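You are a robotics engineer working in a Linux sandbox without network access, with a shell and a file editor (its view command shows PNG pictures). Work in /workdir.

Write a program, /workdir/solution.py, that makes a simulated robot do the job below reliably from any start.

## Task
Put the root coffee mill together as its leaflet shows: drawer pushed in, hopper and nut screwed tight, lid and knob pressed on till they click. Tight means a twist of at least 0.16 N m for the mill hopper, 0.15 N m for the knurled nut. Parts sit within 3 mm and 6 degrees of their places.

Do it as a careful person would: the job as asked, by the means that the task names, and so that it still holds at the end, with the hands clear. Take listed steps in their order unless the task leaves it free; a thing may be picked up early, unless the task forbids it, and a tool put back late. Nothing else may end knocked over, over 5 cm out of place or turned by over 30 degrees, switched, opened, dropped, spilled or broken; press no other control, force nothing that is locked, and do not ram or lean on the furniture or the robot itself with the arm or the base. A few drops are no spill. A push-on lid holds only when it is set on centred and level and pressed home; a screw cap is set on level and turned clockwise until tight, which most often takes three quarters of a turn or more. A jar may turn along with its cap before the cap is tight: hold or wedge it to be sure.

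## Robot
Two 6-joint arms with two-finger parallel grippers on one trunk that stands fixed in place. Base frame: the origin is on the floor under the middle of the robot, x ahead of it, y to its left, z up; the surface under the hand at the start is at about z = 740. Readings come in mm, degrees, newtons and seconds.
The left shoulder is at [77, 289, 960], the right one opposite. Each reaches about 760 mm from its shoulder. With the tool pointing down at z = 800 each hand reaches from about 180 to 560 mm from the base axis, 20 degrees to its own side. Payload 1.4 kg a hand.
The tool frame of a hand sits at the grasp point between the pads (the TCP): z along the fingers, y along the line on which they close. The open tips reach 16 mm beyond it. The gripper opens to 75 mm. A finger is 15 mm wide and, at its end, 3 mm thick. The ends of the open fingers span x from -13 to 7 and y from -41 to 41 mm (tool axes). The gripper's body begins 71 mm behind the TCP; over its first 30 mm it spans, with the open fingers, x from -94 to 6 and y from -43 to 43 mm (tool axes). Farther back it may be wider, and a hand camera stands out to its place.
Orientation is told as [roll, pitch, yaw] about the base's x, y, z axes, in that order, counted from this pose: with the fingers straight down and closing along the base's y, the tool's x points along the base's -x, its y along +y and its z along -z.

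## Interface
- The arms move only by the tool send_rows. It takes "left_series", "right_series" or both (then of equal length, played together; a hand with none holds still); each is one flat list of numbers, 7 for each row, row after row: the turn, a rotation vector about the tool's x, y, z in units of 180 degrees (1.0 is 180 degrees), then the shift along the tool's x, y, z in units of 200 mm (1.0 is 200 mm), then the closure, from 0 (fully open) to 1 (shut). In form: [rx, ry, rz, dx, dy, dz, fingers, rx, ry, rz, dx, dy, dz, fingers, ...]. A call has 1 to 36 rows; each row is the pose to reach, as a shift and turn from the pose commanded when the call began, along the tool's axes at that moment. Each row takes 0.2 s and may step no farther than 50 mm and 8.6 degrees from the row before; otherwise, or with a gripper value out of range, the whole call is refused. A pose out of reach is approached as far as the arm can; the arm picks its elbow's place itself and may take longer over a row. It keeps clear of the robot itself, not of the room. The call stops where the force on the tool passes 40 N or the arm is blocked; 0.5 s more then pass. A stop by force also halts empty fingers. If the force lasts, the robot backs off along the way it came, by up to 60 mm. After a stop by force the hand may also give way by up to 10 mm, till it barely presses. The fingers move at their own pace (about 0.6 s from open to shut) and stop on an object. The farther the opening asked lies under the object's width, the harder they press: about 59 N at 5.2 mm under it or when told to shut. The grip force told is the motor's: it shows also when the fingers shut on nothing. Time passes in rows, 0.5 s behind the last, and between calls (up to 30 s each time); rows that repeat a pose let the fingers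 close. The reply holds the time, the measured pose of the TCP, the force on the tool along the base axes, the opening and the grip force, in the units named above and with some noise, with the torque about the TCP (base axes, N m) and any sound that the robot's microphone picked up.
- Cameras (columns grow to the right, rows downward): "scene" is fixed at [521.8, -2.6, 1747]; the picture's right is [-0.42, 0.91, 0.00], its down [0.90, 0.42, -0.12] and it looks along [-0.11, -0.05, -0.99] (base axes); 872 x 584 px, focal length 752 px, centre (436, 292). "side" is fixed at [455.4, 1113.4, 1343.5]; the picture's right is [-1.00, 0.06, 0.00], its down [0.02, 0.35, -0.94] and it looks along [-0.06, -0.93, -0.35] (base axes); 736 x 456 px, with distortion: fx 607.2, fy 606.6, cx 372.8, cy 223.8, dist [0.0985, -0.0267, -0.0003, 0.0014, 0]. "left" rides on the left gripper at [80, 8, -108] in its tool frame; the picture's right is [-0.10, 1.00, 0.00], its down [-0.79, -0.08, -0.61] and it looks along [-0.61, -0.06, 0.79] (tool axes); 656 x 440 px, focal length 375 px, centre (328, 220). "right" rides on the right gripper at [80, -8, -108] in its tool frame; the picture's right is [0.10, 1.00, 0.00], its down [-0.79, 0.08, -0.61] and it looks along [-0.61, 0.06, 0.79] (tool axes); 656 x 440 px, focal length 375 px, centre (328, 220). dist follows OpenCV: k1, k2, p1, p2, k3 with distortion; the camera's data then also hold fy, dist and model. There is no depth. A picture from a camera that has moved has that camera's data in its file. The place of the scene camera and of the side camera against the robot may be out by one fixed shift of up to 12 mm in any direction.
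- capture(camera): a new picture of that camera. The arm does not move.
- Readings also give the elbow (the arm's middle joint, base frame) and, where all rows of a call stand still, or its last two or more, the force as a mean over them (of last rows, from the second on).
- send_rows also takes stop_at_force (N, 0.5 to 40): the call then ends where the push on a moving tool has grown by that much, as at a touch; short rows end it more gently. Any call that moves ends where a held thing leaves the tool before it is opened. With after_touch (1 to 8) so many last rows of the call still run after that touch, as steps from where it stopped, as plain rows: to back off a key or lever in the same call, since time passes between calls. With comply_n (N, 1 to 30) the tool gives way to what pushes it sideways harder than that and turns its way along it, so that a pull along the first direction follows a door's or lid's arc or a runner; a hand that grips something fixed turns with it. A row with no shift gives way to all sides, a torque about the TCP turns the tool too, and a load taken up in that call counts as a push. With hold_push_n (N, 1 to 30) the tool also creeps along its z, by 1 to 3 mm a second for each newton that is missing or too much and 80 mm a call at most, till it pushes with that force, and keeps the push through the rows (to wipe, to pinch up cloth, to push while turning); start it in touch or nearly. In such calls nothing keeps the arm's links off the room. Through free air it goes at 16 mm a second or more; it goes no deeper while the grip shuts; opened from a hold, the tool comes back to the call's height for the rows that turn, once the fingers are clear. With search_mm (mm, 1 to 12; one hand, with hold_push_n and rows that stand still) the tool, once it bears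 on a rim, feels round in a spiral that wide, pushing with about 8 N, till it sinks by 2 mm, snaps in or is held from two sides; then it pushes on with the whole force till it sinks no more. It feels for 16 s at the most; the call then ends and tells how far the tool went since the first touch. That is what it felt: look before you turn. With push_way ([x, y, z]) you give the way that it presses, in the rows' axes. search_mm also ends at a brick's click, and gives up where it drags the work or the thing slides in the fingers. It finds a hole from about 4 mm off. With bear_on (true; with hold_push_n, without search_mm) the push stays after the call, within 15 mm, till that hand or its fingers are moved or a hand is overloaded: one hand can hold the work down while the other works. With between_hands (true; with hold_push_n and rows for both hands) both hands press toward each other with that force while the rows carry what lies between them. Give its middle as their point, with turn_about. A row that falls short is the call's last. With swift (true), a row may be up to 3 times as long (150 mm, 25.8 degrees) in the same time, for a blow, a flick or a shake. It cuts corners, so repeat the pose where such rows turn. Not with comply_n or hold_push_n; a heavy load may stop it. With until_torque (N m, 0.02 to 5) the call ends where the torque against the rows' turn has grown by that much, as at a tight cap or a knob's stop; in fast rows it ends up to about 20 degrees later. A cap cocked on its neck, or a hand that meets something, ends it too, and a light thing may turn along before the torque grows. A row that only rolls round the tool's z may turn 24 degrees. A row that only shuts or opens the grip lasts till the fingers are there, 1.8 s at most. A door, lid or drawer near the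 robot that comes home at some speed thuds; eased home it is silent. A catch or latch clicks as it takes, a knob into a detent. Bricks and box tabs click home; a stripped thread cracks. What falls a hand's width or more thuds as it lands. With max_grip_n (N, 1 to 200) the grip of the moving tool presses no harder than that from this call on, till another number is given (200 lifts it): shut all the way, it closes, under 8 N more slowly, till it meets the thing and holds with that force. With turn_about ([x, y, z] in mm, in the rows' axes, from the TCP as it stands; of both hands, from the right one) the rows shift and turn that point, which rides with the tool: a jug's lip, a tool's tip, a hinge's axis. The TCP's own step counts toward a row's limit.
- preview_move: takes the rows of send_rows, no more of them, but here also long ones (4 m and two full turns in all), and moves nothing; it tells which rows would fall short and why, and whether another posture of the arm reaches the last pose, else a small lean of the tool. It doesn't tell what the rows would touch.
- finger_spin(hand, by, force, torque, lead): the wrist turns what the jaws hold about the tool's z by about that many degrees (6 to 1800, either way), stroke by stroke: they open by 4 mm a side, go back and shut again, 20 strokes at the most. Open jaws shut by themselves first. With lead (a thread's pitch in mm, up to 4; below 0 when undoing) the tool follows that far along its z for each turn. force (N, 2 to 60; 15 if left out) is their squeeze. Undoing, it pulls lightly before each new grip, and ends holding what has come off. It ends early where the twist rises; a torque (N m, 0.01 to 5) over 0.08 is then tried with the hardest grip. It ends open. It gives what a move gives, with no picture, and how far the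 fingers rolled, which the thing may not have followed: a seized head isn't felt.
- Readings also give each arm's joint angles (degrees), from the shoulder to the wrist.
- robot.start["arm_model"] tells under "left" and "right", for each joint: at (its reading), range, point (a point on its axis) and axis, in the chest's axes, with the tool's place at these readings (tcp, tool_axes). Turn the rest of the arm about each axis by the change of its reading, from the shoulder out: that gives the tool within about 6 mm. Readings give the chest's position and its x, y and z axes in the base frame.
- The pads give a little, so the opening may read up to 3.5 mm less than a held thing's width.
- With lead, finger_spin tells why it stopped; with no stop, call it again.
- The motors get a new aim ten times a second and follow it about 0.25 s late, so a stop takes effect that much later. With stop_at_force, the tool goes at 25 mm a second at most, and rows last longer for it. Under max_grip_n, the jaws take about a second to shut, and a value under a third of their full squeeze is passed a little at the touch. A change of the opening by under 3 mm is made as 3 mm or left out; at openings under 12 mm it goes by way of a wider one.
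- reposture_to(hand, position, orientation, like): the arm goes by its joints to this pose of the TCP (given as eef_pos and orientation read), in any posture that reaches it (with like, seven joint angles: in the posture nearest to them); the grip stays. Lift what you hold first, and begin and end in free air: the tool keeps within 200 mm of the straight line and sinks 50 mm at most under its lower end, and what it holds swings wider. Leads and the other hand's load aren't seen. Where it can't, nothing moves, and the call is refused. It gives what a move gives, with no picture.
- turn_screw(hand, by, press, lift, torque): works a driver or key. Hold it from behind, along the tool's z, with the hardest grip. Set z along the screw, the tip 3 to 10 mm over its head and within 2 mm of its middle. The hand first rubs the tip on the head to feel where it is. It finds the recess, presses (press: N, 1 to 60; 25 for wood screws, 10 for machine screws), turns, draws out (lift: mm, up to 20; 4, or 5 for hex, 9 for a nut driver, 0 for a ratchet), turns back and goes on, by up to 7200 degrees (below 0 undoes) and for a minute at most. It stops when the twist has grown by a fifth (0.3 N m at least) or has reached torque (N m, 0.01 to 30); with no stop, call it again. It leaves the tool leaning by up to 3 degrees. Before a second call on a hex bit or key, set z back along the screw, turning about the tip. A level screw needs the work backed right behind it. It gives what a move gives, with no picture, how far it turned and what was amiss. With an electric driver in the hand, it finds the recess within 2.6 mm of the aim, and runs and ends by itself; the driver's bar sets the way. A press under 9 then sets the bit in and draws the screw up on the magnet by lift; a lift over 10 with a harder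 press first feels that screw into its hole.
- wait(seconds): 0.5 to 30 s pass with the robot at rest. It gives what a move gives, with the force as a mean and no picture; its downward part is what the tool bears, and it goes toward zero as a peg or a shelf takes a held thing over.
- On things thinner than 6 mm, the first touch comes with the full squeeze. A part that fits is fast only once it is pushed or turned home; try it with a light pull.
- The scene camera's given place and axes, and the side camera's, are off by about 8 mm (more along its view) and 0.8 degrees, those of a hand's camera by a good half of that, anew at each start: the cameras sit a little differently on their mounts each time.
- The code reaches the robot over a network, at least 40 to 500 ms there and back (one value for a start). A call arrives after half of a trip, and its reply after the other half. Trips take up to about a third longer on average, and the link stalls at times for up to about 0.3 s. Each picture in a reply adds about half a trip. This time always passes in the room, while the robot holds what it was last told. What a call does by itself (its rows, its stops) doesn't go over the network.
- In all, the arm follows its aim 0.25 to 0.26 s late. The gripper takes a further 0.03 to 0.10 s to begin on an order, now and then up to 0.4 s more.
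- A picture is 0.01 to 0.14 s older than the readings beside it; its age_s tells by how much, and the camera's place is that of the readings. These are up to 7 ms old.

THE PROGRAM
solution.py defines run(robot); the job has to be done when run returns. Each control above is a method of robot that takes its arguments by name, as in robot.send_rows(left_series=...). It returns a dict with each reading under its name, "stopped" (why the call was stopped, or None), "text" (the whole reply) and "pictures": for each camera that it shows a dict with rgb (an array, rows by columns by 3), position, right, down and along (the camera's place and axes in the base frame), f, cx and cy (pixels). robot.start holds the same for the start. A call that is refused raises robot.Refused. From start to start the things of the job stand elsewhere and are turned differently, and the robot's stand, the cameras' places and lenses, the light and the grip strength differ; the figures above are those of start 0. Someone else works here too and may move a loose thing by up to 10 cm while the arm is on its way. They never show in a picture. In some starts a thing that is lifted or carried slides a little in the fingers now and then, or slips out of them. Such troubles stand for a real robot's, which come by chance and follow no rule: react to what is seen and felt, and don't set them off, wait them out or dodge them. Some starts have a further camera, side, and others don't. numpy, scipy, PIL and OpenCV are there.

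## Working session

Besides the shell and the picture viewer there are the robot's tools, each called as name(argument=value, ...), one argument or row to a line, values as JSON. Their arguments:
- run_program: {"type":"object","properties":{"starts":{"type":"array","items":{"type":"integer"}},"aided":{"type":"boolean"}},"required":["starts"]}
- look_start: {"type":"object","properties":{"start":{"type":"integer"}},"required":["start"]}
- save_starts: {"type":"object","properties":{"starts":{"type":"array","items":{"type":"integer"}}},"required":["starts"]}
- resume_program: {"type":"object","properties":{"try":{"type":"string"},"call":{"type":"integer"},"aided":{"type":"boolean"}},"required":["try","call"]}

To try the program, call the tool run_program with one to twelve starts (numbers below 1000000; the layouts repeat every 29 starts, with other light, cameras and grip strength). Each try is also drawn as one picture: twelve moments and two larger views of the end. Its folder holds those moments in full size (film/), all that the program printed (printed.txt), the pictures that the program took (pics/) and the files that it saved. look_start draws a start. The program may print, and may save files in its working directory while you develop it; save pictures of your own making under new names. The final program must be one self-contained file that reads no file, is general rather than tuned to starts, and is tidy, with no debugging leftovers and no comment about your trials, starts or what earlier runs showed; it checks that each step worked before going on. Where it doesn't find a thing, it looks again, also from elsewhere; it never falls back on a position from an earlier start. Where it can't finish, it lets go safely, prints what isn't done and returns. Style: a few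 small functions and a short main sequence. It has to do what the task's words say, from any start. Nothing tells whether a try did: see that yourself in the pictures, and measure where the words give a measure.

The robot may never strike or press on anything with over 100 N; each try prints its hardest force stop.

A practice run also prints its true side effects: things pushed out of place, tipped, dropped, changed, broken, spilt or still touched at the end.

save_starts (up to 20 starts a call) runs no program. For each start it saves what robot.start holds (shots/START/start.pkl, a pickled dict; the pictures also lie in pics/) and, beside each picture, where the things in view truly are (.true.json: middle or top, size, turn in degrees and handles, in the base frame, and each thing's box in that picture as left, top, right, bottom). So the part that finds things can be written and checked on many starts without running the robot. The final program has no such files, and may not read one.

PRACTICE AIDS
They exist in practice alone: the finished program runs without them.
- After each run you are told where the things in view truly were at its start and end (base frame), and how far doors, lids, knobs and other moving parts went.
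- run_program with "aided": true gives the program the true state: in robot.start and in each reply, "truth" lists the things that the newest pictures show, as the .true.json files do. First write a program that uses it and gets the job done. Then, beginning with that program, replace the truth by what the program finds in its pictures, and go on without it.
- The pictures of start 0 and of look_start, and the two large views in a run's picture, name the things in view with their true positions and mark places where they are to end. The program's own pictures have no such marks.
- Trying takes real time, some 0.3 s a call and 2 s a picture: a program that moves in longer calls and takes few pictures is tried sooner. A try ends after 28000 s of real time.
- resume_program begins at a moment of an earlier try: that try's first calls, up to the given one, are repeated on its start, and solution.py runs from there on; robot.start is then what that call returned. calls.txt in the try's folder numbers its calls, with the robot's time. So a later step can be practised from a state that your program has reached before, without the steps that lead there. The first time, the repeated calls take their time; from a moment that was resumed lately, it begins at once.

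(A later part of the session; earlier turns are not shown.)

```bash
cd /workdir; ls; wc -l src/*.py; cat dev/build.sh; cat src/1_geometry.py src/2_shapes.py
```

```text
dev
pics
runs
shots
solution.py
src
start0
   129 src/1_geometry.py
   208 src/2_shapes.py
   236 src/3_vision.py
   213 src/4_arm.py
   183 src/5_bench.py
   384 src/6_plan.py
   359 src/7_hands.py
   370 src/8_job.py
  2082 total
#!/bin/bash
# usage: build.sh [extra files appended]
cd /workdir; cat src/[1-9]*.py > dev/sol.py; cp dev/sol.py solution.py
for f in "$@"; do cat $f >> solution.py; done
python3 -c "import ast;ast.parse(open('/workdir/solution.py').read())"
"""Assembles the root coffee mill.

The scene camera finds the mill and its parts. The hand cameras fit edge models of them, which
also tells how far each arm truly is from its readings. Lengths are in mm, angles in degrees.
"""
from contextlib import suppress
from dataclasses import dataclass
from itertools import product
from operator import itemgetter

import cv2
import numpy as np
from numpy.linalg import inv, norm
from scipy.spatial.transform import Rotation

TABLE = 740.0
UP = np.array([0, 0, 1.0])
first = itemgetter(0)


class Trouble(Exception):
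    """A step did not work."""


# ---------------------------------------------------------------- frames and kinematics

def shift(x=0.0, y=0.0, z=0.0):
    """4x4 translation; takes arrays too."""
    xyz = np.stack(np.broadcast_arrays(x, y, z), -1)
    pose = np.tile(np.eye(4), xyz.shape[:-1] + (1, 1))
    pose[..., :3, 3] = xyz
    return pose


def shift_by(vectors):
    return shift(*np.moveaxis(vectors, -1, 0))


def spin(axis, angle):
    """4x4 rotation about 'x', 'y' or 'z'; takes an array of angles too."""
    i, j = {'x': (1, 2), 'y': (2, 0), 'z': (0, 1)}[axis]
    angle = np.radians(angle)
    pose = np.tile(np.eye(4), angle.shape + (1, 1))
    pose[..., i, i] = pose[..., j, j] = np.cos(angle)
    pose[..., j, i], pose[..., i, j] = np.sin(angle), -np.sin(angle)
    return pose


def from_vector(vector):
    """Pose from a shift and a rotation vector."""
    pose = shift(*vector[:3])
    pose[:3, :3] = Rotation.from_rotvec(vector[3:], degrees=True).as_matrix()
    return pose


def to_vector(pose):
    return np.concatenate([pose[..., :3, 3], Rotation.from_matrix(pose[..., :3, :3]).as_rotvec(degrees=True)], -1)


def difference(goal, pose):
    """Shift and turn from a pose to a goal, in base axes."""
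    return np.concatenate([(goal - pose)[..., :3, 3], to_vector(goal @ inv(pose))[..., 3:]], -1)


def apply(pose, points):
    return np.asarray(points) @ np.swapaxes(pose[..., :3, :3], -1, -2) + pose[..., None, :3, 3]


def upright(x, y, z=TABLE, yaw=0.0):
    return shift(x, y, z) @ spin('z', yaw)


def bearing(vector):
    return np.degrees(np.arctan2(vector[..., 1], vector[..., 0]))


def yaw_of(pose):
    return bearing(pose[..., :2, 0])


def tilt_of(pose):
    return np.degrees(np.arccos(np.clip(pose[..., 2, 2], -1, 1)))


def stands(pose):
    return tilt_of(pose) < 25


def wrap(angle, period=360):
    return (angle + period / 2) % period - period / 2


DOWN = spin('y', 180)
SHOULDER = {'left': np.array([60.0, 300.0, 960.0]), 'right': np.array([60.0, -300.0, 960.0])}
UPPER_ARM, FOREARM, STRAIGHT_ELBOW = 264.0, np.hypot(245, 60), 13.76
WRIST, WRIST_TO_TCP = 74.1, shift(44, 0, 166.2)
JOINT_LOW = np.array([-140, -80, 26, -87, -87, -117])    # with a straighter elbow, friction reads as a large force
JOINT_HIGH = np.array([140, 115, 170, 87, 87, 117])


def forward(side, q):
    """TCP pose at these six joint angles."""
    q = np.moveaxis(q, -1, 0)
    return (shift(*SHOULDER[side]) @ spin('z', q[0]) @ shift(20) @ spin('y', q[1]) @ shift(z=UPPER_ARM)
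            @ spin('y', q[2] - 90) @ shift(245, 0, 60) @ spin('y', q[3] - 90) @ shift(z=-WRIST)
            @ spin('x', q[4]) @ spin('z', -q[5]) @ DOWN @ WRIST_TO_TCP)


def inverse(side, pose):
    """Joint angles for TCP poses; an elbow under STRAIGHT_ELBOW tells how far a pose is out of reach."""
    wrist = (pose @ inv(WRIST_TO_TCP))[..., :3, 3] - SHOULDER[side]
    base = bearing(wrist)
    local = spin('z', -base) @ pose
    lean = np.arctan2(local[..., 0, 2], -local[..., 2, 2])
    out = norm(wrist[..., :2], axis=-1) - 20 - WRIST * np.sin(lean)
    up = wrist[..., 2] + WRIST * np.cos(lean)
    cosine = (out ** 2 + up ** 2 - UPPER_ARM ** 2 - FOREARM ** 2) / (2 * UPPER_ARM * FOREARM)
    bend = np.arccos(np.clip(cosine, -1, 1))
    shoulder = np.degrees(np.arctan2(out, up) - np.arctan2(FOREARM * np.sin(bend), UPPER_ARM + FOREARM * np.cos(bend)))
    elbow = np.degrees(bend) + STRAIGHT_ELBOW - 100 * np.maximum(cosine - 1, 0)
    hand = spin('y', np.degrees(lean)) @ local
    return np.stack([base, shoulder, elbow, 180 - shoulder - elbow - np.degrees(lean),
                     np.degrees(np.arcsin(np.clip(local[..., 1, 2], -1, 1))),
                     np.degrees(np.arctan2(hand[..., 0, 1], -hand[..., 0, 0]))], -1)


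def room_to_limits(q):
    return np.minimum(q - JOINT_LOW, JOINT_HIGH - q).min(-1)


# ---------------------------------------------------------------- shapes of the things

@dataclass
class Box:
    colour: str
    x: tuple
    y: tuple
    z: tuple

    def corners(self):
        return np.array([(x, y, z) for x in self.x for y in self.y for z in self.z], float)

    def hides(self, points, rays):
        low, high = np.array([self.x, self.y, self.z]).T
        a, b = (low + 0.12 - points) / rays, (high - 0.12 - points) / rays
        return np.maximum(np.minimum(a, b).max(1), 0) < np.minimum(np.maximum(a, b).min(1), 1)

    def holds(self, points):
        low, high = np.array([self.x, self.y, self.z]).T
        return ((points > low) & (points < high)).all(1)

    def distance(self, points):
        low, high = np.array([self.x, self.y, self.z]).T
        return signed_distance(np.maximum(low - points, points - high))

    def edges(self, eye):
        corners = self.corners()
        return [line(corners[i], corners[i | bit]) for bit in (1, 2, 4) for i in range(8) if not i & bit]


@dataclass
class Round:
    """A cylinder, tube or cone about z. rims names its sharp circles: b(ottom), t(op), h(ole), u(nderside's hole)."""
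    colour: str
    z: tuple
    radius: tuple
    rims: str = ''
    hole: float = 0.0
    x: float = 0.0

    def corners(self):
        return np.vstack([circle(r, z, self.x, 24)[:, :3] for r, z in zip(self.radius, self.z)])

    def hides(self, points, rays):
        flat, along = points[:, :2] - (self.x, 0), rays[:, :2]
        a, b = ((z - points[:, 2]) / rays[:, 2] for z in (self.z[0] + 0.12, self.z[1] - 0.12))
        enter, leave = np.maximum(np.minimum(a, b), 0), np.minimum(np.maximum(a, b), 1)
        nearest = np.clip(-(flat * along).sum(1) / (along ** 2).sum(1), enter, np.maximum(enter, leave))
        hit, widest = False, 0
        for t in (nearest, enter, leave):
            radius = norm(flat + along * t[:, None], axis=1)
            hit |= radius < np.interp(points[:, 2] + t * rays[:, 2], self.z, self.radius) - 0.2
            widest = np.maximum(widest, radius)
        return (enter < leave) & hit & (widest > self.hole + 0.12)

    def distance(self, points):
        x, y, z = points.T
        return signed_distance(np.c_[np.hypot(x - self.x, y) - max(self.radius),
                                     np.maximum(self.z[0] - z, z - self.z[1])])

    def edges(self, eye):
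        (z0, z1), (r0, r1) = self.z, self.radius
        rims = {'b': (r0, z0), 't': (r1, z1), 'h': (self.hole, z1), 'u': (self.hole, z0)}
        found = [circle(*rims[rim], self.x) for rim in self.rims]
        cosine = (r0 + (r1 - r0) * (eye[2] - z0) / (z1 - z0)) / np.hypot(eye[0] - self.x, eye[1])
        for sign in (-1, 1) if abs(cosine) < 1 else ():
            angle = np.arctan2(eye[1], eye[0] - self.x) + sign * np.arccos(cosine)
            ends = [(self.x + r * np.cos(angle), r * np.sin(angle), z) for r, z in zip(self.radius, self.z)]
            found.append(line(*ends))
        return found


@dataclass
class Placed:
    """A whole shape as one solid of a larger shape."""
    shape: list
    pose: np.ndarray

    def hides(self, points, rays):
        return hidden(points, (points + rays)[0], [(self.shape, self.pose)])

    def edges(self, eye):
        edges = outline(self.shape, apply(inv(self.pose), [eye])[0])
        return [np.c_[apply(self.pose, edges[:, :3]), edges[:, 3:] @ self.pose[:3, :3].T]]


def signed_distance(beyond):
    return norm(np.maximum(beyond, 0), axis=1) + np.minimum(beyond.max(1), 0)


def corners_of(shape):
    return np.vstack([solid.corners() for solid in shape])


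def middle_of(shape):
    corners = corners_of(shape)
    return (corners.min(0) + corners.max(0)) / 2


def resting(shape, place, turns):
    """Poses of a shape that rests on the table with its middle over a place, turned like these poses."""
    poses = shift_by(-turns[..., :3, 3]) @ turns @ shift_by(-middle_of(shape))
    return shift(*place[:2], TABLE - apply(poses, corners_of(shape))[..., 2].min(-1)) @ poses


def line(a, b, step=1.5):
    """Points along a line, each with its direction."""
    a, b = np.array(a, float), np.array(b, float)
    count = max(2, int(norm(b - a) / step))
    points = a + np.outer((np.arange(count) + 0.5) / count, b - a)
    return np.c_[points, np.tile((b - a) / norm(b - a), (count, 1))]


def circle(radius, z, x=0.0, count=None):
    angle = np.linspace(0, 2 * np.pi, count or int(4.5 * radius + 8), endpoint=False)
    cos, sin = np.cos(angle), np.sin(angle)
    return np.c_[x + radius * cos, radius * sin, z + 0 * cos, -sin, cos, 0 * cos]


def lathe(colour, profile):
    """A smooth body from (z, radius) pairs."""
    return [Round(colour, (z0, z1), (r0, r1)) for (z0, r0), (z1, r1) in zip(profile, profile[1:])]


def hidden(points, eye, things):
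    """Which points the (shape, pose) pairs hide from the eye."""
    result = np.zeros(len(points), bool)
    for shape, pose in things:
        local = apply(inv(pose), points)
        rays = apply(inv(pose), [eye]) - local + 1e-7
        for solid in shape:
            result |= solid.hides(local, rays)
    return result


def outline(shape, eye):
    """Edge points of a shape with their directions; seams between flush boxes are left out."""
    boxes = [solid for solid in shape if isinstance(solid, Box)]
    found = [edge for solid in shape if not isinstance(solid, Box) for edge in solid.edges(eye)]
    if boxes:
        edges = np.vstack([edge for box in boxes for edge in box.edges(eye)])
        a, b = np.roll(edges[:, 3:], 1, 1) * 0.05, np.roll(edges[:, 3:], 2, 1) * 0.05
        filled = sum(np.any([box.holds(edges[:, :3] + step) for box in boxes], 0).astype(int)
                     for step in (a + b, a - b, b - a, -a - b))
        found.append(edges[filled % 2 == 1])
    return np.vstack(found)


BODY = [Box('wood', (-53.9, 53.9), (-53.9, 53.9), (0, 7.6)), Box('wood', (-44, 44), (-26, 26), (7.6, 11.2)),
        Box('wood', (-44, 44), (-44, -26), (7.6, 70.4)), Box('wood', (-44, 44), (26, 44), (7.6, 70.4)),
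        Box('wood', (-44, -34), (-26, 26), (11.2, 45.2)), Box('wood', (-44, 44), (-26, 26), (45.2, 70.4)),
        Box('wood', (44, 44.2), (-25.3, 25.3), (52, 63.7)), Box('wood', (-50, 50), (-50, 50), (70.4, 80)),
        Round('steel', (80, 87.9), (23.05, 23.05), 'th', 19.2)]
LUGS = [Box('iron', (-11, 11), (-75, -53), (0, 2)), Box('iron', (-11, 11), (53, 75), (0, 2))]
BLOCK = [Box('wood', (-28, 28), (-28, 28), (0, 16.7))]
LEAFLET, LEAFLET_LEAN = [Box('paper', (-150, 0), (-210, 210), (0, 320))], spin('y', -34)
TRUNK = [Box('dark', (-410, 410), (-100, 140), (0, 153)), *(Round('dark', (153, 280), (58, 58), x=x) for x in (-300, 300))]
TRUNK_POSE = upright(60, 0, yaw=90)
PIN = 65.5    # from the spindle to the crank's pin
SHAPES = {
    'drawer': [Box('wood', (-49, 25.2), (-25, -21.5), (0, 30)), Box('wood', (-49, 25.2), (21.5, 25), (0, 30)),
               Box('wood', (-49, -45.2), (-21.5, 21.5), (0, 30)), Box('wood', (-45.2, 25.2), (-21.5, 21.5), (0, 3.5)),
               Box('wood', (25.2, 31.7), (-29, 29), (0, 35.6)), Round('gold', (13, 23), (6.5, 6.5), x=42)],
    'spindle': [Round('steel', (0, 16.4), (4, 4), 'b'), Round('steel', (16.4, 34), (12.3, 7.3), 'bt'),
                Round('steel', (34, 89.3), (6, 6), 'bt'), Box('steel', (-3.6, 3.6), (-3.6, 3.6), (89.3, 95.4)),
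                Round('steel', (96.2, 102.3), (2.9, 2.9), 'b'), Round('steel', (102.3, 103.5), (2.9, 2), 't')],
    'burr': [Round('iron', (0, 16), (18.9, 18.9), 'bthu', 14.9)],
    'hopper': [Round('red', (0, 20), (29, 29), 'bu', 23.3), Round('red', (20, 50), (29, 29), 'th', 26)],
    'lid': [Round('iron', (0, 4.7), (25.6, 25.6), 'bu', 6.3), Round('iron', (4.7, 8.7), (29, 29), 'bt', 6.3),
            Round('iron', (8.7, 17.7), (13, 13), 'bth', 6.3)],
    'spacer': [Round('steel', (0, 9), (11.1, 11.1), 'bthu', 7.1)],
    'crank': [Box('iron', (-10, -3.85), (-10, 10), (0, 7.8)), Box('iron', (3.85, 10), (-10, 10), (0, 7.8)),
              Box('iron', (-3.85, 3.85), (-10, -3.85), (0, 7.8)), Box('iron', (-3.85, 3.85), (3.85, 10), (0, 7.8)),
              Box('iron', (10, 74), (-6.2, 6.2), (0.9, 6.9)), Round('steel', (6.9, 22), (3, 3), 'b', x=PIN),
              Round('steel', (22, 25.5), (3, 2), 't', x=PIN)],
    'nut': [Round('gold', (0, 10.8), (12.4, 12.4), 'btu', 3.3), Round('gold', (10.8, 13), (8.9, 7.8), 'b'),
            *lathe('gold', [(13, 7.8), (15.5, 5.6), (17, 1.5)])],
    'knob': [Round('red', (0, 6), (8.7, 10.4), 'bu', 3.3),
             *lathe('red', [(6, 10.4), (12, 12.2), (17, 12.5), (21, 12), (24, 11.4), (27, 9.2), (29.2, 3)])],
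}

# One finger as the hand camera sees it, in tool axes, y counted from its pad.
FINGER = np.array([(-46, 2, -30), (-7.9, -0.3, 13.1), (4.6, 0.3, 16.2), (6, 2.6, 15.3), (5.9, 7.5, -11.8),
                   (6.2, 23.2, -50.3), (6.2, 24, -70), (6.2, 0, -70), (-60, 0, -45)])
RAIL = np.array([(x, y, z) for x in (7, -10) for y in (-70, 70) for z in (-56, -90)])
SHUT_HAND = [Box('dark', (-20, 7), (-7, 7), (-5, 16)), Box('dark', (-47, 7), (-16, 16), (-30, -5)),
             Box('dark', (-94, 7), (-25, 25), (-55, -30)), Box('dark', (-94, 7), (-47, 47), (-260, -55)),
             Box('dark', (7, 108), (-25, 25), (-140, -95))]
MOUNT = {side: shift(79.85, 7.95 * sign, -108.2) @ spin('z', 90 + 5.6 * sign) @ spin('x', -37.72)
         for side, sign in (('left', 1), ('right', -1))}


def fingers(gap):
    return [(FINGER + (0, gap / 2, 0)) * (1, sign, 1) for sign in (-1, 1)]


def hand_points(gap, mount):
    """Points on the hand in tool axes, and the room that each needs."""
    levels = np.array([-15, -7, 2, 12, 22, 32, 42, 52])
    front, thick = np.interp(levels, (-15, 30, 52), (-9, -47, -92)), np.interp(levels, (-15, 12, 52), (3.5, 7.5, 24))
    finger = [(x, sign * (gap / 2 + y), -z) for z, far, outer in zip(levels, front, thick) for sign in (-1, 1)
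              for x in np.linspace(6, far, int(3 - far / 14)) for y in (0, outer)]
    palm = [(x, y, -71) for x in np.linspace(-94, 6, 7) for y in np.linspace(-45, 45, 7)]
    wrist = [circle(radius, z, -44, 12)[:, :3] for radius, z in ((45, -100), (35, -140), (50, -190), (50, -240))]
    stalk, camera = [(x, 0, -118) for x in range(0, 80, 10)], apply(mount, [(0, 0, -12)])
    groups = (finger, 1.0), (np.vstack([palm, *wrist]), 4.0), (stalk, 10.0), (camera, 25.0)
    return np.vstack([group for group, _ in groups]), np.concatenate([[room] * len(group) for group, room in groups])
```

```bash
cd /workdir; cat src/3_vision.py
```

```text
# ---------------------------------------------------------------- pictures

# log red/blue, log green/blue and log brightness against the table's paint, and their spread
COLOURS = {'table': ((0, 0, -0.1), (0.07, 0.05, 0.4)), 'dark': ((0.1, 0.03, -1.2), (0.25, 0.15, 0.4)),
           'iron': ((0.24, 0.08, -0.4), (0.08, 0.05, 0.35)), 'steel': ((0.26, 0.1, 0.5), (0.13, 0.07, 0.35)),
           'wood': ((0.64, 0.29, -0.2), (0.16, 0.09, 0.5)), 'red': ((0.95, 0.1, -0.5), (0.3, 0.09, 0.6)),
           'gold': ((1.15, 0.76, -0.1), (0.35, 0.22, 0.6))}


class View:
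    """A picture with its camera's pose; blind marks the pixels that the hand itself covers."""

    def __init__(self, picture, pose=None):
        self.rgb = np.asarray(picture['rgb'], np.float32)
        self.focal, self.centre = picture['f'], np.array([picture['cx'], picture['cy']]) - 0.5
        self.pose = pose
        if pose is None:
            self.pose = shift(*picture['position'])
            self.pose[:3, :3] = np.array([picture['right'], picture['down'], picture['along']]).T
        self.blind = np.zeros(self.rgb.shape[:2], np.uint8)
        self._slopes, self._colours = {}, None

    def pixels(self, points):
        local = apply(inv(self.pose), points)
        return local[..., :2] / np.maximum(local[..., 2:], 10) * self.focal + self.centre

    def on_level(self, pixels, z):
        rays = np.c_[(pixels - self.centre) / self.focal, np.ones(len(pixels))] @ self.pose[:3, :3].T
        return self.pose[:3, 3] + rays * (z - self.pose[2, 3]) / rays[:, 2:]

    def sample(self, image, pixels, outside=0):
        maps = pixels.astype(np.float32).reshape(len(pixels), -1, 2)
        return cv2.remap(image, maps, None, cv2.INTER_LINEAR, borderValue=outside)

    def sees(self, points):
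        return self.sample(self.blind, self.pixels(points), outside=1)[:, 0] == 0

    def contrast(self, pixels, normals, blur=0.7):
        """Slope of the colours across an edge: all of it, and its excess over the slope along the edge."""
        if blur not in self._slopes:
            smooth = cv2.GaussianBlur(np.sqrt(self.rgb + 8), (0, 0), blur)
            self._slopes[blur] = [cv2.Scharr(smooth, -1, i, 1 - i) * blur / 22 for i in (1, 0)]
        gx, gy = (self.sample(slope, pixels) for slope in self._slopes[blur])
        nx, ny = normals.T.astype(np.float32)[:, :, None, None]
        across, along = norm(gx * nx + gy * ny, axis=2), norm(gx * ny - gy * nx, axis=2)
        return across, np.maximum(across - along, 0)

    def colours(self):
        """For each colour, how likely each pixel shows it."""
        if self._colours is None:
            log = np.log(cv2.GaussianBlur(self.rgb, (0, 0), 0.8) + 6)
            tone = np.dstack([log[..., 0] - log[..., 2], log[..., 1] - log[..., 2], log.mean(2)])
            lit = tone[tone[..., 2] > np.percentile(tone[..., 2], 20)][::7]
            paint = np.percentile(lit, 6, axis=0)
            for _ in range(4):
                paint = np.median(lit[abs(lit[:, 0] - paint[0]) < 0.07], axis=0)
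            odds = {name: np.exp(-0.5 * (((tone - paint - mean) / spread) ** 2).sum(2)).astype(np.float32)
                    for name, (mean, spread) in COLOURS.items()}
            total = sum(odds.values()) + 0.005
            self._colours = {name: odd / total for name, odd in odds.items()}
        return self._colours


class HandView(View):
    """A picture of a hand camera. What lies between the pads is hidden only by the fronts of the fingers."""

    def __init__(self, picture, mount, gap):
        super().__init__(picture, mount)
        self.mount, self.gap, self.fronts = mount, gap, self.blind.copy()
        for points in [*fingers(gap), RAIL]:
            fill(self.blind, self.pixels(points), 1)
            fill(self.fronts, self.pixels(points[points[:, 0] > 0]), 1)
        self.blind, self.fronts = (cv2.dilate(mask, np.ones((size, size), np.uint8))
                                   for mask, size in ((self.blind, 7), (self.fronts, 5)))

    def sees(self, points):
        between = abs(apply(self.mount @ inv(self.pose), points)[:, 1]) < self.gap / 2
        return super().sees(points) | between & (self.sample(self.fronts, self.pixels(points), outside=1)[:, 0] == 0)


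def fill(image, pixels, value):
    hull = cv2.convexHull(np.round(np.clip(pixels, -2000, 3000) * 16).astype(np.int32))
    cv2.fillConvexPoly(image, hull, value, shift=4)


def paint(view, shape, pose, image, corner=(0, 0)):
    """Draws a shape into an image as numbers of colours, counted from 1."""
    names = list(COLOURS)
    for solid in shape:
        fill(image, view.pixels(apply(pose, solid.corners())) - corner, 1 + names.index(solid.colour))
        if 'h' in getattr(solid, 'rims', '') and solid.colour != 'red' and stands(pose):
            hole = circle(solid.hole * 0.85, solid.z[1])[:, :3]
            fill(image, view.pixels(apply(pose, hole)) - corner, 1 + names.index('dark'))


def likeness(view, shape, pose, slack):
    """How well the colours of a shape on the table match near this pose: (score, better pose)."""
    scale = view.focal / norm(pose[:3, 3] - view.pose[:3, 3])
    pixels = view.pixels(apply(pose, corners_of(shape)))
    rim, slack = int(7 * scale) + 1, int(slack * scale) + 1
    low, high = np.floor(pixels.min(0)).astype(int) - rim, np.ceil(pixels.max(0)).astype(int) + rim
    if (high - low).max() > 700:
        return 0.0, pose
    drawn = np.zeros((high - low)[::-1], np.uint8)
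    paint(view, shape, pose, drawn, low)
    around = cv2.distanceTransform((drawn == 0).astype(np.uint8), cv2.DIST_L2, 3)
    window = np.dstack(np.meshgrid(*(np.arange(a - slack, b + slack) for a, b in zip(low, high))))
    known = 1 - view.sample(view.blind, window, outside=1).astype(np.float32)
    colours = view.colours()

    def share(image, region):
        image = known * view.sample(image, window) + 0.4 * (1 - known)
        return cv2.matchTemplate(image, region.astype(np.float32), cv2.TM_CCORR) / region.sum()

    regions = {name: drawn == 1 + i for i, name in enumerate(COLOURS) if (drawn == 1 + i).any()}
    weights = {name: np.sqrt(region.sum()) for name, region in regions.items()}
    images = {**colours, 'dark': colours['dark'] + 0.6 * (colours['table'] + colours['iron']),
              'iron': colours['iron'] + 0.5 * colours['dark']}
    inside = sum(weights[name] * share(images[name], region) for name, region in regions.items())
    main = max(weights, key=weights.get)
    outside = share(colours['table'] + 0.5 * (1 - colours['table'] - colours[main]), (around > 1) & (around < rim))
    _, score, _, best = cv2.minMaxLoc(inside / sum(weights.values()) * outside)
    middle = apply(pose, [middle_of(shape)])
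    moved = view.on_level(view.pixels(middle) + best - slack, middle[0, 2]) - middle
    return score, shift(*moved[0]) @ pose


def search(view, shape, near, radius, turns, claimed=0):
    """Scores and poses of a shape on the table by its colours, best first; turns are the ways in which it may lie."""
    narrow, wide, height = np.ptp(apply(turns[0], corners_of(shape)), axis=0)
    narrow, wide = sorted((narrow, wide))
    steps = np.arange(-radius, radius + 1, 2.0)
    grid = np.dstack([*np.meshgrid(near[0] + steps, near[1] + steps), np.full((len(steps),) * 2, TABLE + height / 2)])
    colours, pixels = view.colours(), view.pixels(grid)
    wanted = view.sample(colours[shape[0].colour] * ((view.blind | claimed) == 0), pixels)
    table = view.sample(colours['table'], pixels)
    response = cv2.GaussianBlur(wanted, (0, 0), narrow / 7) * cv2.GaussianBlur(table, (0, 0), wide / 3)
    peaks = (response == cv2.dilate(response, np.ones((11, 11)))) & (response > 0.02)

    def likeliest(place, options, slack):
        return max((likeness(view, shape, pose, slack) for pose in resting(shape, place, options)), key=first)

    found = [likeliest(place, turns, wide / 3 + 4) for place in grid[peaks][np.argsort(-response[peaks])[:14]]]
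    found = sorted(found, key=first, reverse=True)[:4]
    for yaws in [(-7, 0, 7), (-3, 0, 3)] if len(turns) > 1 else [(0,)] * 2:
        found = [likeliest(apply(pose, [middle_of(shape)])[0], spin('z', yaws) @ pose, 6) for _, pose in found]
    return sorted(found, key=first, reverse=True)


@dataclass
class Fit:
    pose: np.ndarray
    certainty: np.ndarray    # information matrix of a small move in the thing's own axes
    support: float           # share of its visible edge points that the picture confirms
    count: int               # number of visible edge points


def edges_in_view(view, shape, pose, others):
    eye = view.pose[:3, 3]
    edges = shape if isinstance(shape, np.ndarray) else outline(shape, apply(inv(pose), [eye])[0])
    points = apply(pose, edges[:, :3])
    solids = [] if isinstance(shape, np.ndarray) else [(shape, pose)]
    return edges[view.sees(points) & ~hidden(points, eye, solids + list(others))]


def project_edges(view, edges, pose):
    """Pixels and normals of edge points, and how the pixels follow a small move of the thing."""
    pixels = view.pixels(apply(pose, edges[:, :3]))
    along = view.pixels(apply(pose, edges[:, :3] + 0.1 * edges[:, 3:])) - pixels
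    normals = along[:, ::-1] * (1, -1) / (norm(along, axis=1, keepdims=True) + 1e-9)
    moved = [view.pixels(apply(pose @ from_vector(0.01 * step), edges[:, :3])) for step in np.eye(6)]
    return pixels, normals, np.stack([(m - pixels) / 0.01 for m in moved], -1)


def nearest_edges(view, pixels, normals, width):
    """Distance to the likeliest edge along each normal, and its weight."""
    offsets = np.arange(-width - 1, width + 1.1, 0.5)
    slope, strength = view.contrast(pixels[:, None] + normals[:, None] * offsets[:, None], normals)
    peak = (slope[:, 1:-1] >= slope[:, :-2]) & (slope[:, 1:-1] > slope[:, 2:])
    strength = strength[:, 1:-1] * peak
    best = (strength / (strength + 0.25) * np.exp(-0.5 * (offsets[1:-1] / (0.6 * width)) ** 2)).argmax(1)
    rows = np.arange(len(best))
    left, top, right = (slope[rows, best + i] for i in range(3))
    distance = offsets[best + 1] + 0.25 * np.clip((right - left) / np.maximum(2 * top - left - right, 1e-6), -1, 1)
    strength = strength[rows, best] ** 2
    return distance, strength / (strength + 0.015) / (1 + (distance / max(0.6, width / 4)) ** 2) ** 1.5


def confirmed(view, shape, pose, others):
    """How much more of a shape's outline lies on edges of the picture than by chance."""
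    edges = edges_in_view(view, shape, pose, others)
    if len(edges) < 12:
        return 0.0
    pixels, normals, _ = project_edges(view, edges, pose)
    return (nearest_edges(view, pixels, normals, 4)[1] - 0.15).sum()


def rough_fit(view, edges, pose, doubt):
    """Random search within the doubt for the move that lays most edge points on edges."""
    random = np.random.default_rng(0)
    pixels, normals, follow = project_edges(view, edges[::len(edges) // 160 + 1], pose)
    mean, cover = np.zeros(6), doubt
    for blur in (3, 3, 1.5, 1.5, 1.5, 0.7):
        moves = np.vstack([mean, random.multivariate_normal(mean, cover, 1200)])
        strength = view.contrast(pixels[:, None] + np.einsum('nik,mk->nmi', follow, moves), normals, blur)[1]
        score = (strength / (strength + 0.2)).mean(0) - 0.003 * (moves @ inv(doubt) * moves).sum(1)
        best = moves[np.argsort(-score)[:30]]
        mean, cover = best[:5].mean(0), np.cov(best.T) + 0.1 * cover
    return pose @ from_vector(best[0])


def spread(*sigmas):
    return np.diag(np.square(sigmas, dtype=float))


def fit(view, shape, guess, doubt, others=()):
    """Lays a shape's edges on the picture; doubt is the covariance of the guess in its own axes."""
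    best = Fit(guess, np.zeros((6, 6)), 0.0, 0)
    prior = inv(doubt)
    edges = edges_in_view(view, shape, guess, others)
    for pose in (guess, rough_fit(view, edges, guess, doubt)) if len(edges) > 12 else ():
        for step, width in enumerate((5, 4, 4, 3, 3, 2, 2, 2, 2)):
            if step % 3 == 0:
                edges = edges_in_view(view, shape, pose, others)
            if len(edges) <= 12:
                break
            pixels, normals, follow = project_edges(view, edges, pose)
            distance, weight = nearest_edges(view, pixels, normals, width)
            rows = np.einsum('ni,nik->nk', normals, follow)
            certainty = rows.T @ (rows * weight[:, None])
            pull = rows.T @ (weight * distance) + prior @ to_vector(inv(pose) @ guess)
            pose = pose @ from_vector(np.linalg.solve(certainty + prior, pull))
        else:
            best = max(best, Fit(pose, certainty, weight.mean(), len(edges)), key=lambda f: f.support)
    return best
```

```bash
cd /workdir; cat src/4_arm.py
```

```text
# ---------------------------------------------------------------- the arms

ROW_LIMIT = np.array([45.0, 8.0])
STIFFNESS = np.array([80, 80, 80, 10, 10, 10.0])    # N m per radian
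# How far the arm may be from its readings: six joint offsets and the shift of its base.
ERROR_SPREAD = np.array([2, 2, 2, 2, 2, 2, 15, 15, 3.0])


def jacobian(function, x):
    """How a pose follows the entries of x, in base axes."""
    return difference(function(x + 1e-3 * np.eye(len(x))), function(x)).T / 1e-3


def step_sizes(poses):
    """Length and turn of each step of a path."""
    steps = to_vector(inv(poses[:-1]) @ poses[1:])
    return np.c_[norm(steps[:, :3], axis=1), norm(steps[:, 3:], axis=1)]


def sag(q):
    """How far the command has to lie beyond the joints to hold them at these angles."""
    upper_arm, hand = np.sin(np.radians([q[..., 1], q[..., 1:4].sum(-1)]))[..., None]
    return upper_arm * (0, -0.66, 0, 0, 0, 0) + hand * (0, 0, 0, -0.5, 0, 0) + (0, 0.15, -0.25, 0.15, 0, 0)


def resample(path, marks, places):
    return np.stack([np.interp(places, marks, joint) for joint in path.T], -1)


class Arm:
    """An arm with its readings, the estimate of its errors, and moves that make up for its friction."""

    def __init__(self, robot, side):
        self.robot, self.side = robot, side
        self.errors, self.doubt = np.zeros(len(ERROR_SPREAD)), np.diag(ERROR_SPREAD ** 2)
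        self.closure, self.mount, self.clicks = 0.0, MOUNT[side], 0
        self.read(robot.start)
        self.seen_at = self.command = self.q
        self.command_doubt, self.cut_short, self.mishaps = 0.1, None, []

    def read(self, reply):
        side = self.side
        sign = 1 if side == 'right' else -1
        q = np.delete(reply[side + '_joint angles'], 2) * (sign, 1, 1, 1, -sign, sign) + (0, 0, 0, 0, 90 * sign, 0)
        follow = jacobian(lambda angles: forward(side, angles), q)[:3]
        missing = reply[side + '_eef_pos'] - forward(side, q)[:3, 3]
        self.q = q + follow.T @ np.linalg.solve(follow @ follow.T + np.eye(3), missing)
        self.gap, self.twist, self.reply = reply[side + '_finger_gap'], reply[side + '_ft_torque'][2], reply
        self.clicks += any(sound in str(reply.get('heard')) for sound in ('snap', 'click'))

    def pose_at(self, q, errors=None):
        """True TCP pose at these joint readings."""
        errors = self.errors if errors is None else errors
        return shift(*errors[..., 6:9].T) @ forward(self.side, q + errors[..., :6])

    def joints_for(self, poses):
        return inverse(self.side, shift(*-self.errors[6:9]) @ poses) - self.errors[:6]

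    @property
    def pose(self):
        return self.pose_at(self.q)

    @property
    def rest(self):
        """The command that keeps the arm where it is."""
        return self.q + sag(self.q)

    def play(self, aims, **options):
        """Commands joint angles, one row each unless they lie too far apart. Tells why if the call is cut short."""
        aims = np.vstack([self.command, aims])
        marks = np.r_[0, np.cumsum(np.ceil((step_sizes(forward(self.side, aims)) / ROW_LIMIT).max(1) + 1e-6))]
        poses = forward(self.side, resample(aims, marks, np.arange(marks[-1] + 1)))
        self.command = aims[-1]
        for begin in range(0, len(poses) - 1, 36):
            moves = to_vector(inv(poses[begin]) @ poses[begin + 1:begin + 37])
            rows = np.c_[moves[:, 3:] / 180, moves[:, :3] / 200, np.full(len(moves), self.closure)]
            self.read(self.robot.send_rows(**{self.side + '_series': rows.ravel().tolist()}, **options))
            if self.reply['stopped'] or 'out of reach' in self.reply['text']:
                self.command, self.command_doubt = self.rest, 4.0
                self.cut_short = self.reply['stopped'] or 'out of reach'
                return self.cut_short
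        return None

    def tremor(self, rows):
        """A fading to and fro of the command, about as wide as the joints' friction, which keeps them from sticking."""
        reach = norm(self.pose[:2, 3] - SHOULDER[self.side][:2])
        fading = np.interp(np.arange(rows), (rows - 13, rows - 2, rows - 1), (1.3, 0.9, 0))
        signs = (-1.0) ** (np.arange(rows)[::-1] + 1 >> 1)
        return np.outer(fading * signs, (0.35, 0.5 + 0.0021 * reach, -0.95, 0.85, 0.75, 0.55))

    def follow(self, path, speed=30.0, free=True):
        """Follows joint angles at so many mm a row. A move that ends free shows where the command truly is."""
        if self.cut_short and not self.play(self.command + self.tremor(10)):
            self.command, self.cut_short = self.rest, None
        path = np.vstack([self.command, path + sag(np.array(path))])
        path = resample(path, np.arange(len(path)), np.linspace(0, len(path) - 1, 4 * len(path) - 3))
        marks = np.r_[0, np.cumsum((step_sizes(forward(self.side, path)) / (speed, speed / 4.5)).max(1) + 1e-6)]
        count = int(marks[-1]) + 2
        pace = np.r_[np.minimum(np.minimum(np.arange(count), np.arange(count)[::-1]) + 1, 3), np.zeros(12)]
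        aims = resample(path, marks, marks[-1] * np.cumsum(pace) / pace.sum())
        rows = len(aims) if speed < 15 else 13
        aims[-rows:] += self.tremor(rows)
        if self.play(aims):
            raise Trouble(f'the {self.side} arm did not arrive: {self.cut_short}')
        self.command_doubt += 0.03 ** 2 + (0.005 * abs(path[-1] - path[0]).max()) ** 2
        if free:
            miss = self.rest - self.command
            self.command_doubt += 0.3 * max(np.mean(miss ** 2) - 0.3 ** 2, 0)
            share = self.command_doubt / (self.command_doubt + 0.3 ** 2)
            self.command, self.command_doubt = self.command + share * miss, (1 - share) * self.command_doubt

    def move(self, goal, point=np.eye(4), speed=8.0, free=True):
        """Moves a frame on the tool straight to a goal."""
        start = self.pose @ point
        way = to_vector(inv(start) @ goal)
        poses = np.array([start @ from_vector(way * share) for share in np.linspace(0.2, 1, 5)])
        path = self.joints_for(poses @ inv(point))
        if room_to_limits(path[-1]) < -3:
            raise Trouble(f'a pose is out of reach of the {self.side} arm')
        self.follow(path, speed, free)

    def raised(self, pose, heights, elbow=38):
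        """Joint angles with a pose lifted by these heights, drawn in where the elbow would get too straight."""
        outward = pose[:2, 3] - SHOULDER[self.side][:2]
        pull = -np.outer(outward / norm(outward), np.arange(0, 300, 2))
        q = self.joints_for(shift(*pull, np.array(heights)[:, None]) @ pose)
        elbow = max(min(self.joints_for(pose)[2] - 0.1, elbow), JOINT_LOW[2])
        return np.clip(q[np.arange(len(q)), (q[..., 2] >= elbow).argmax(1)], JOINT_LOW, JOINT_HIGH)

    def lift(self, height, over=None):
        """Rises slowly to a height over a pose, by default the present one."""
        over = self.pose if over is None else over
        self.follow(self.raised(over, np.linspace((self.pose - over)[2, 3], height, 6)[1:], 0), speed=8)

    def is_at(self, goal, within, point=np.eye(4)):
        """Whether a frame on the tool is at a goal: sideways, in height and in angle."""
        error = difference(goal, self.pose @ point)
        return norm(error[:2]) < within[0] and abs(error[2]) < within[1] and norm(error[3:]) < within[2]

    def settle(self, goal, within):
        for count in range(4):
            if not self.is_at(goal, within):
                self.move(goal)
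            if count and not self.is_at(goal, (8, 12, 6)):
                self.command_doubt = 4.0
                raise Trouble(f'the {self.side} hand is held up')

    def preload(self, force, point=np.eye(4)):
        """How far the command must lie beyond the joints for a frame on the tool to push with a force."""
        levers = jacobian(lambda q: self.pose_at(q) @ point, self.q)[:3] * np.degrees(1e-3)
        return np.degrees(force @ levers / STIFFNESS)

    def lean(self, force, point):
        """Pushes with a frame on the tool, trembling so that it does not stick."""
        if self.play(self.rest + self.preload(force, point) + self.tremor(12)):
            raise Trouble(f'the {self.side} arm was stopped: {self.cut_short}')

    def relax(self):
        """Takes the strain out of a hand that is in touch."""
        self.play(np.linspace(self.command, self.rest, 4)[1:])

    def set_gap(self, gap, **options):
        self.closure = float(np.clip(1 - gap / 75, 0, 1))
        self.play([self.command] * 2, **options)

    def reluctance(self, poses):
        """A cost for TCP poses that are like those at which something went wrong."""
        return sum(4 * np.exp(-((poses - pose)[..., :3, :] ** 2).sum(-2) @ (12, 12, 12, 60.0 ** -2))
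                   for pose in self.mishaps)

    def look(self):
        """A picture of the hand camera, placed by the present estimate."""
        view = HandView(self.robot.capture(camera=self.side)['pictures'][self.side], self.mount, self.gap)
        view.pose = self.pose @ self.mount
        return view

    def calibrate_camera(self):
        """Finds how the camera sits on the hand from the outline of the fingers."""
        view = View(self.robot.capture(camera=self.side)['pictures'][self.side], MOUNT[self.side])
        edges = np.vstack([line(a, b) for finger in fingers(self.gap) for a, b in zip(finger[:5], finger[1:6])])
        found = fit(view, edges, np.eye(4), spread(4.5, 3, 5.5, 0.25, 0.25, 0.25))
        self.mount = inv(found.pose) @ MOUNT[self.side]
        return found.support

    def appearance(self, pose):
        """How a thing at this pose seems to move with each of the arm's errors."""
        moved = self.pose @ inv(self.pose_at(self.q, self.errors + 1e-3 * np.eye(len(self.errors)))) @ pose
        return to_vector(inv(pose) @ moved).T / 1e-3

    def observe(self, view, shape, pose, freedom, others=(), guess=None, least=0.3):
        """Fits a thing that is at this pose but for its freedom, and corrects the errors, the view and that pose.

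        Returns None if the picture does not confirm the thing.
        """
        travelled, self.seen_at = min(abs(self.q - self.seen_at).max(), 60), self.q
        self.doubt[:6, :6] += np.eye(6) * (0.07 ** 2 + (0.01 * travelled) ** 2)
        follow = self.appearance(pose)
        doubt = follow @ self.doubt @ follow.T + freedom
        found = fit(view, shape, pose if guess is None else guess, doubt, others)
        if found.support < least:
            return None
        in_tool, start, offset = inv(self.pose) @ found.pose, self.errors, np.zeros(6)
        noise = inv(found.certainty / 3 + 1e-4 * np.eye(6))
        for _ in range(3):
            follow, now = self.appearance(pose), pose @ from_vector(offset)
            gain = inv(follow @ self.doubt @ follow.T + freedom + noise)
            miss = to_vector(inv(now) @ self.pose @ in_tool) + follow @ (self.errors - start) + offset
            self.errors, offset = start + self.doubt @ follow.T @ gain @ miss, freedom @ gain @ miss
        self.doubt -= self.doubt @ follow.T @ gain @ follow @ self.doubt
        view.pose = self.pose @ self.mount
        return pose @ from_vector(offset)
```

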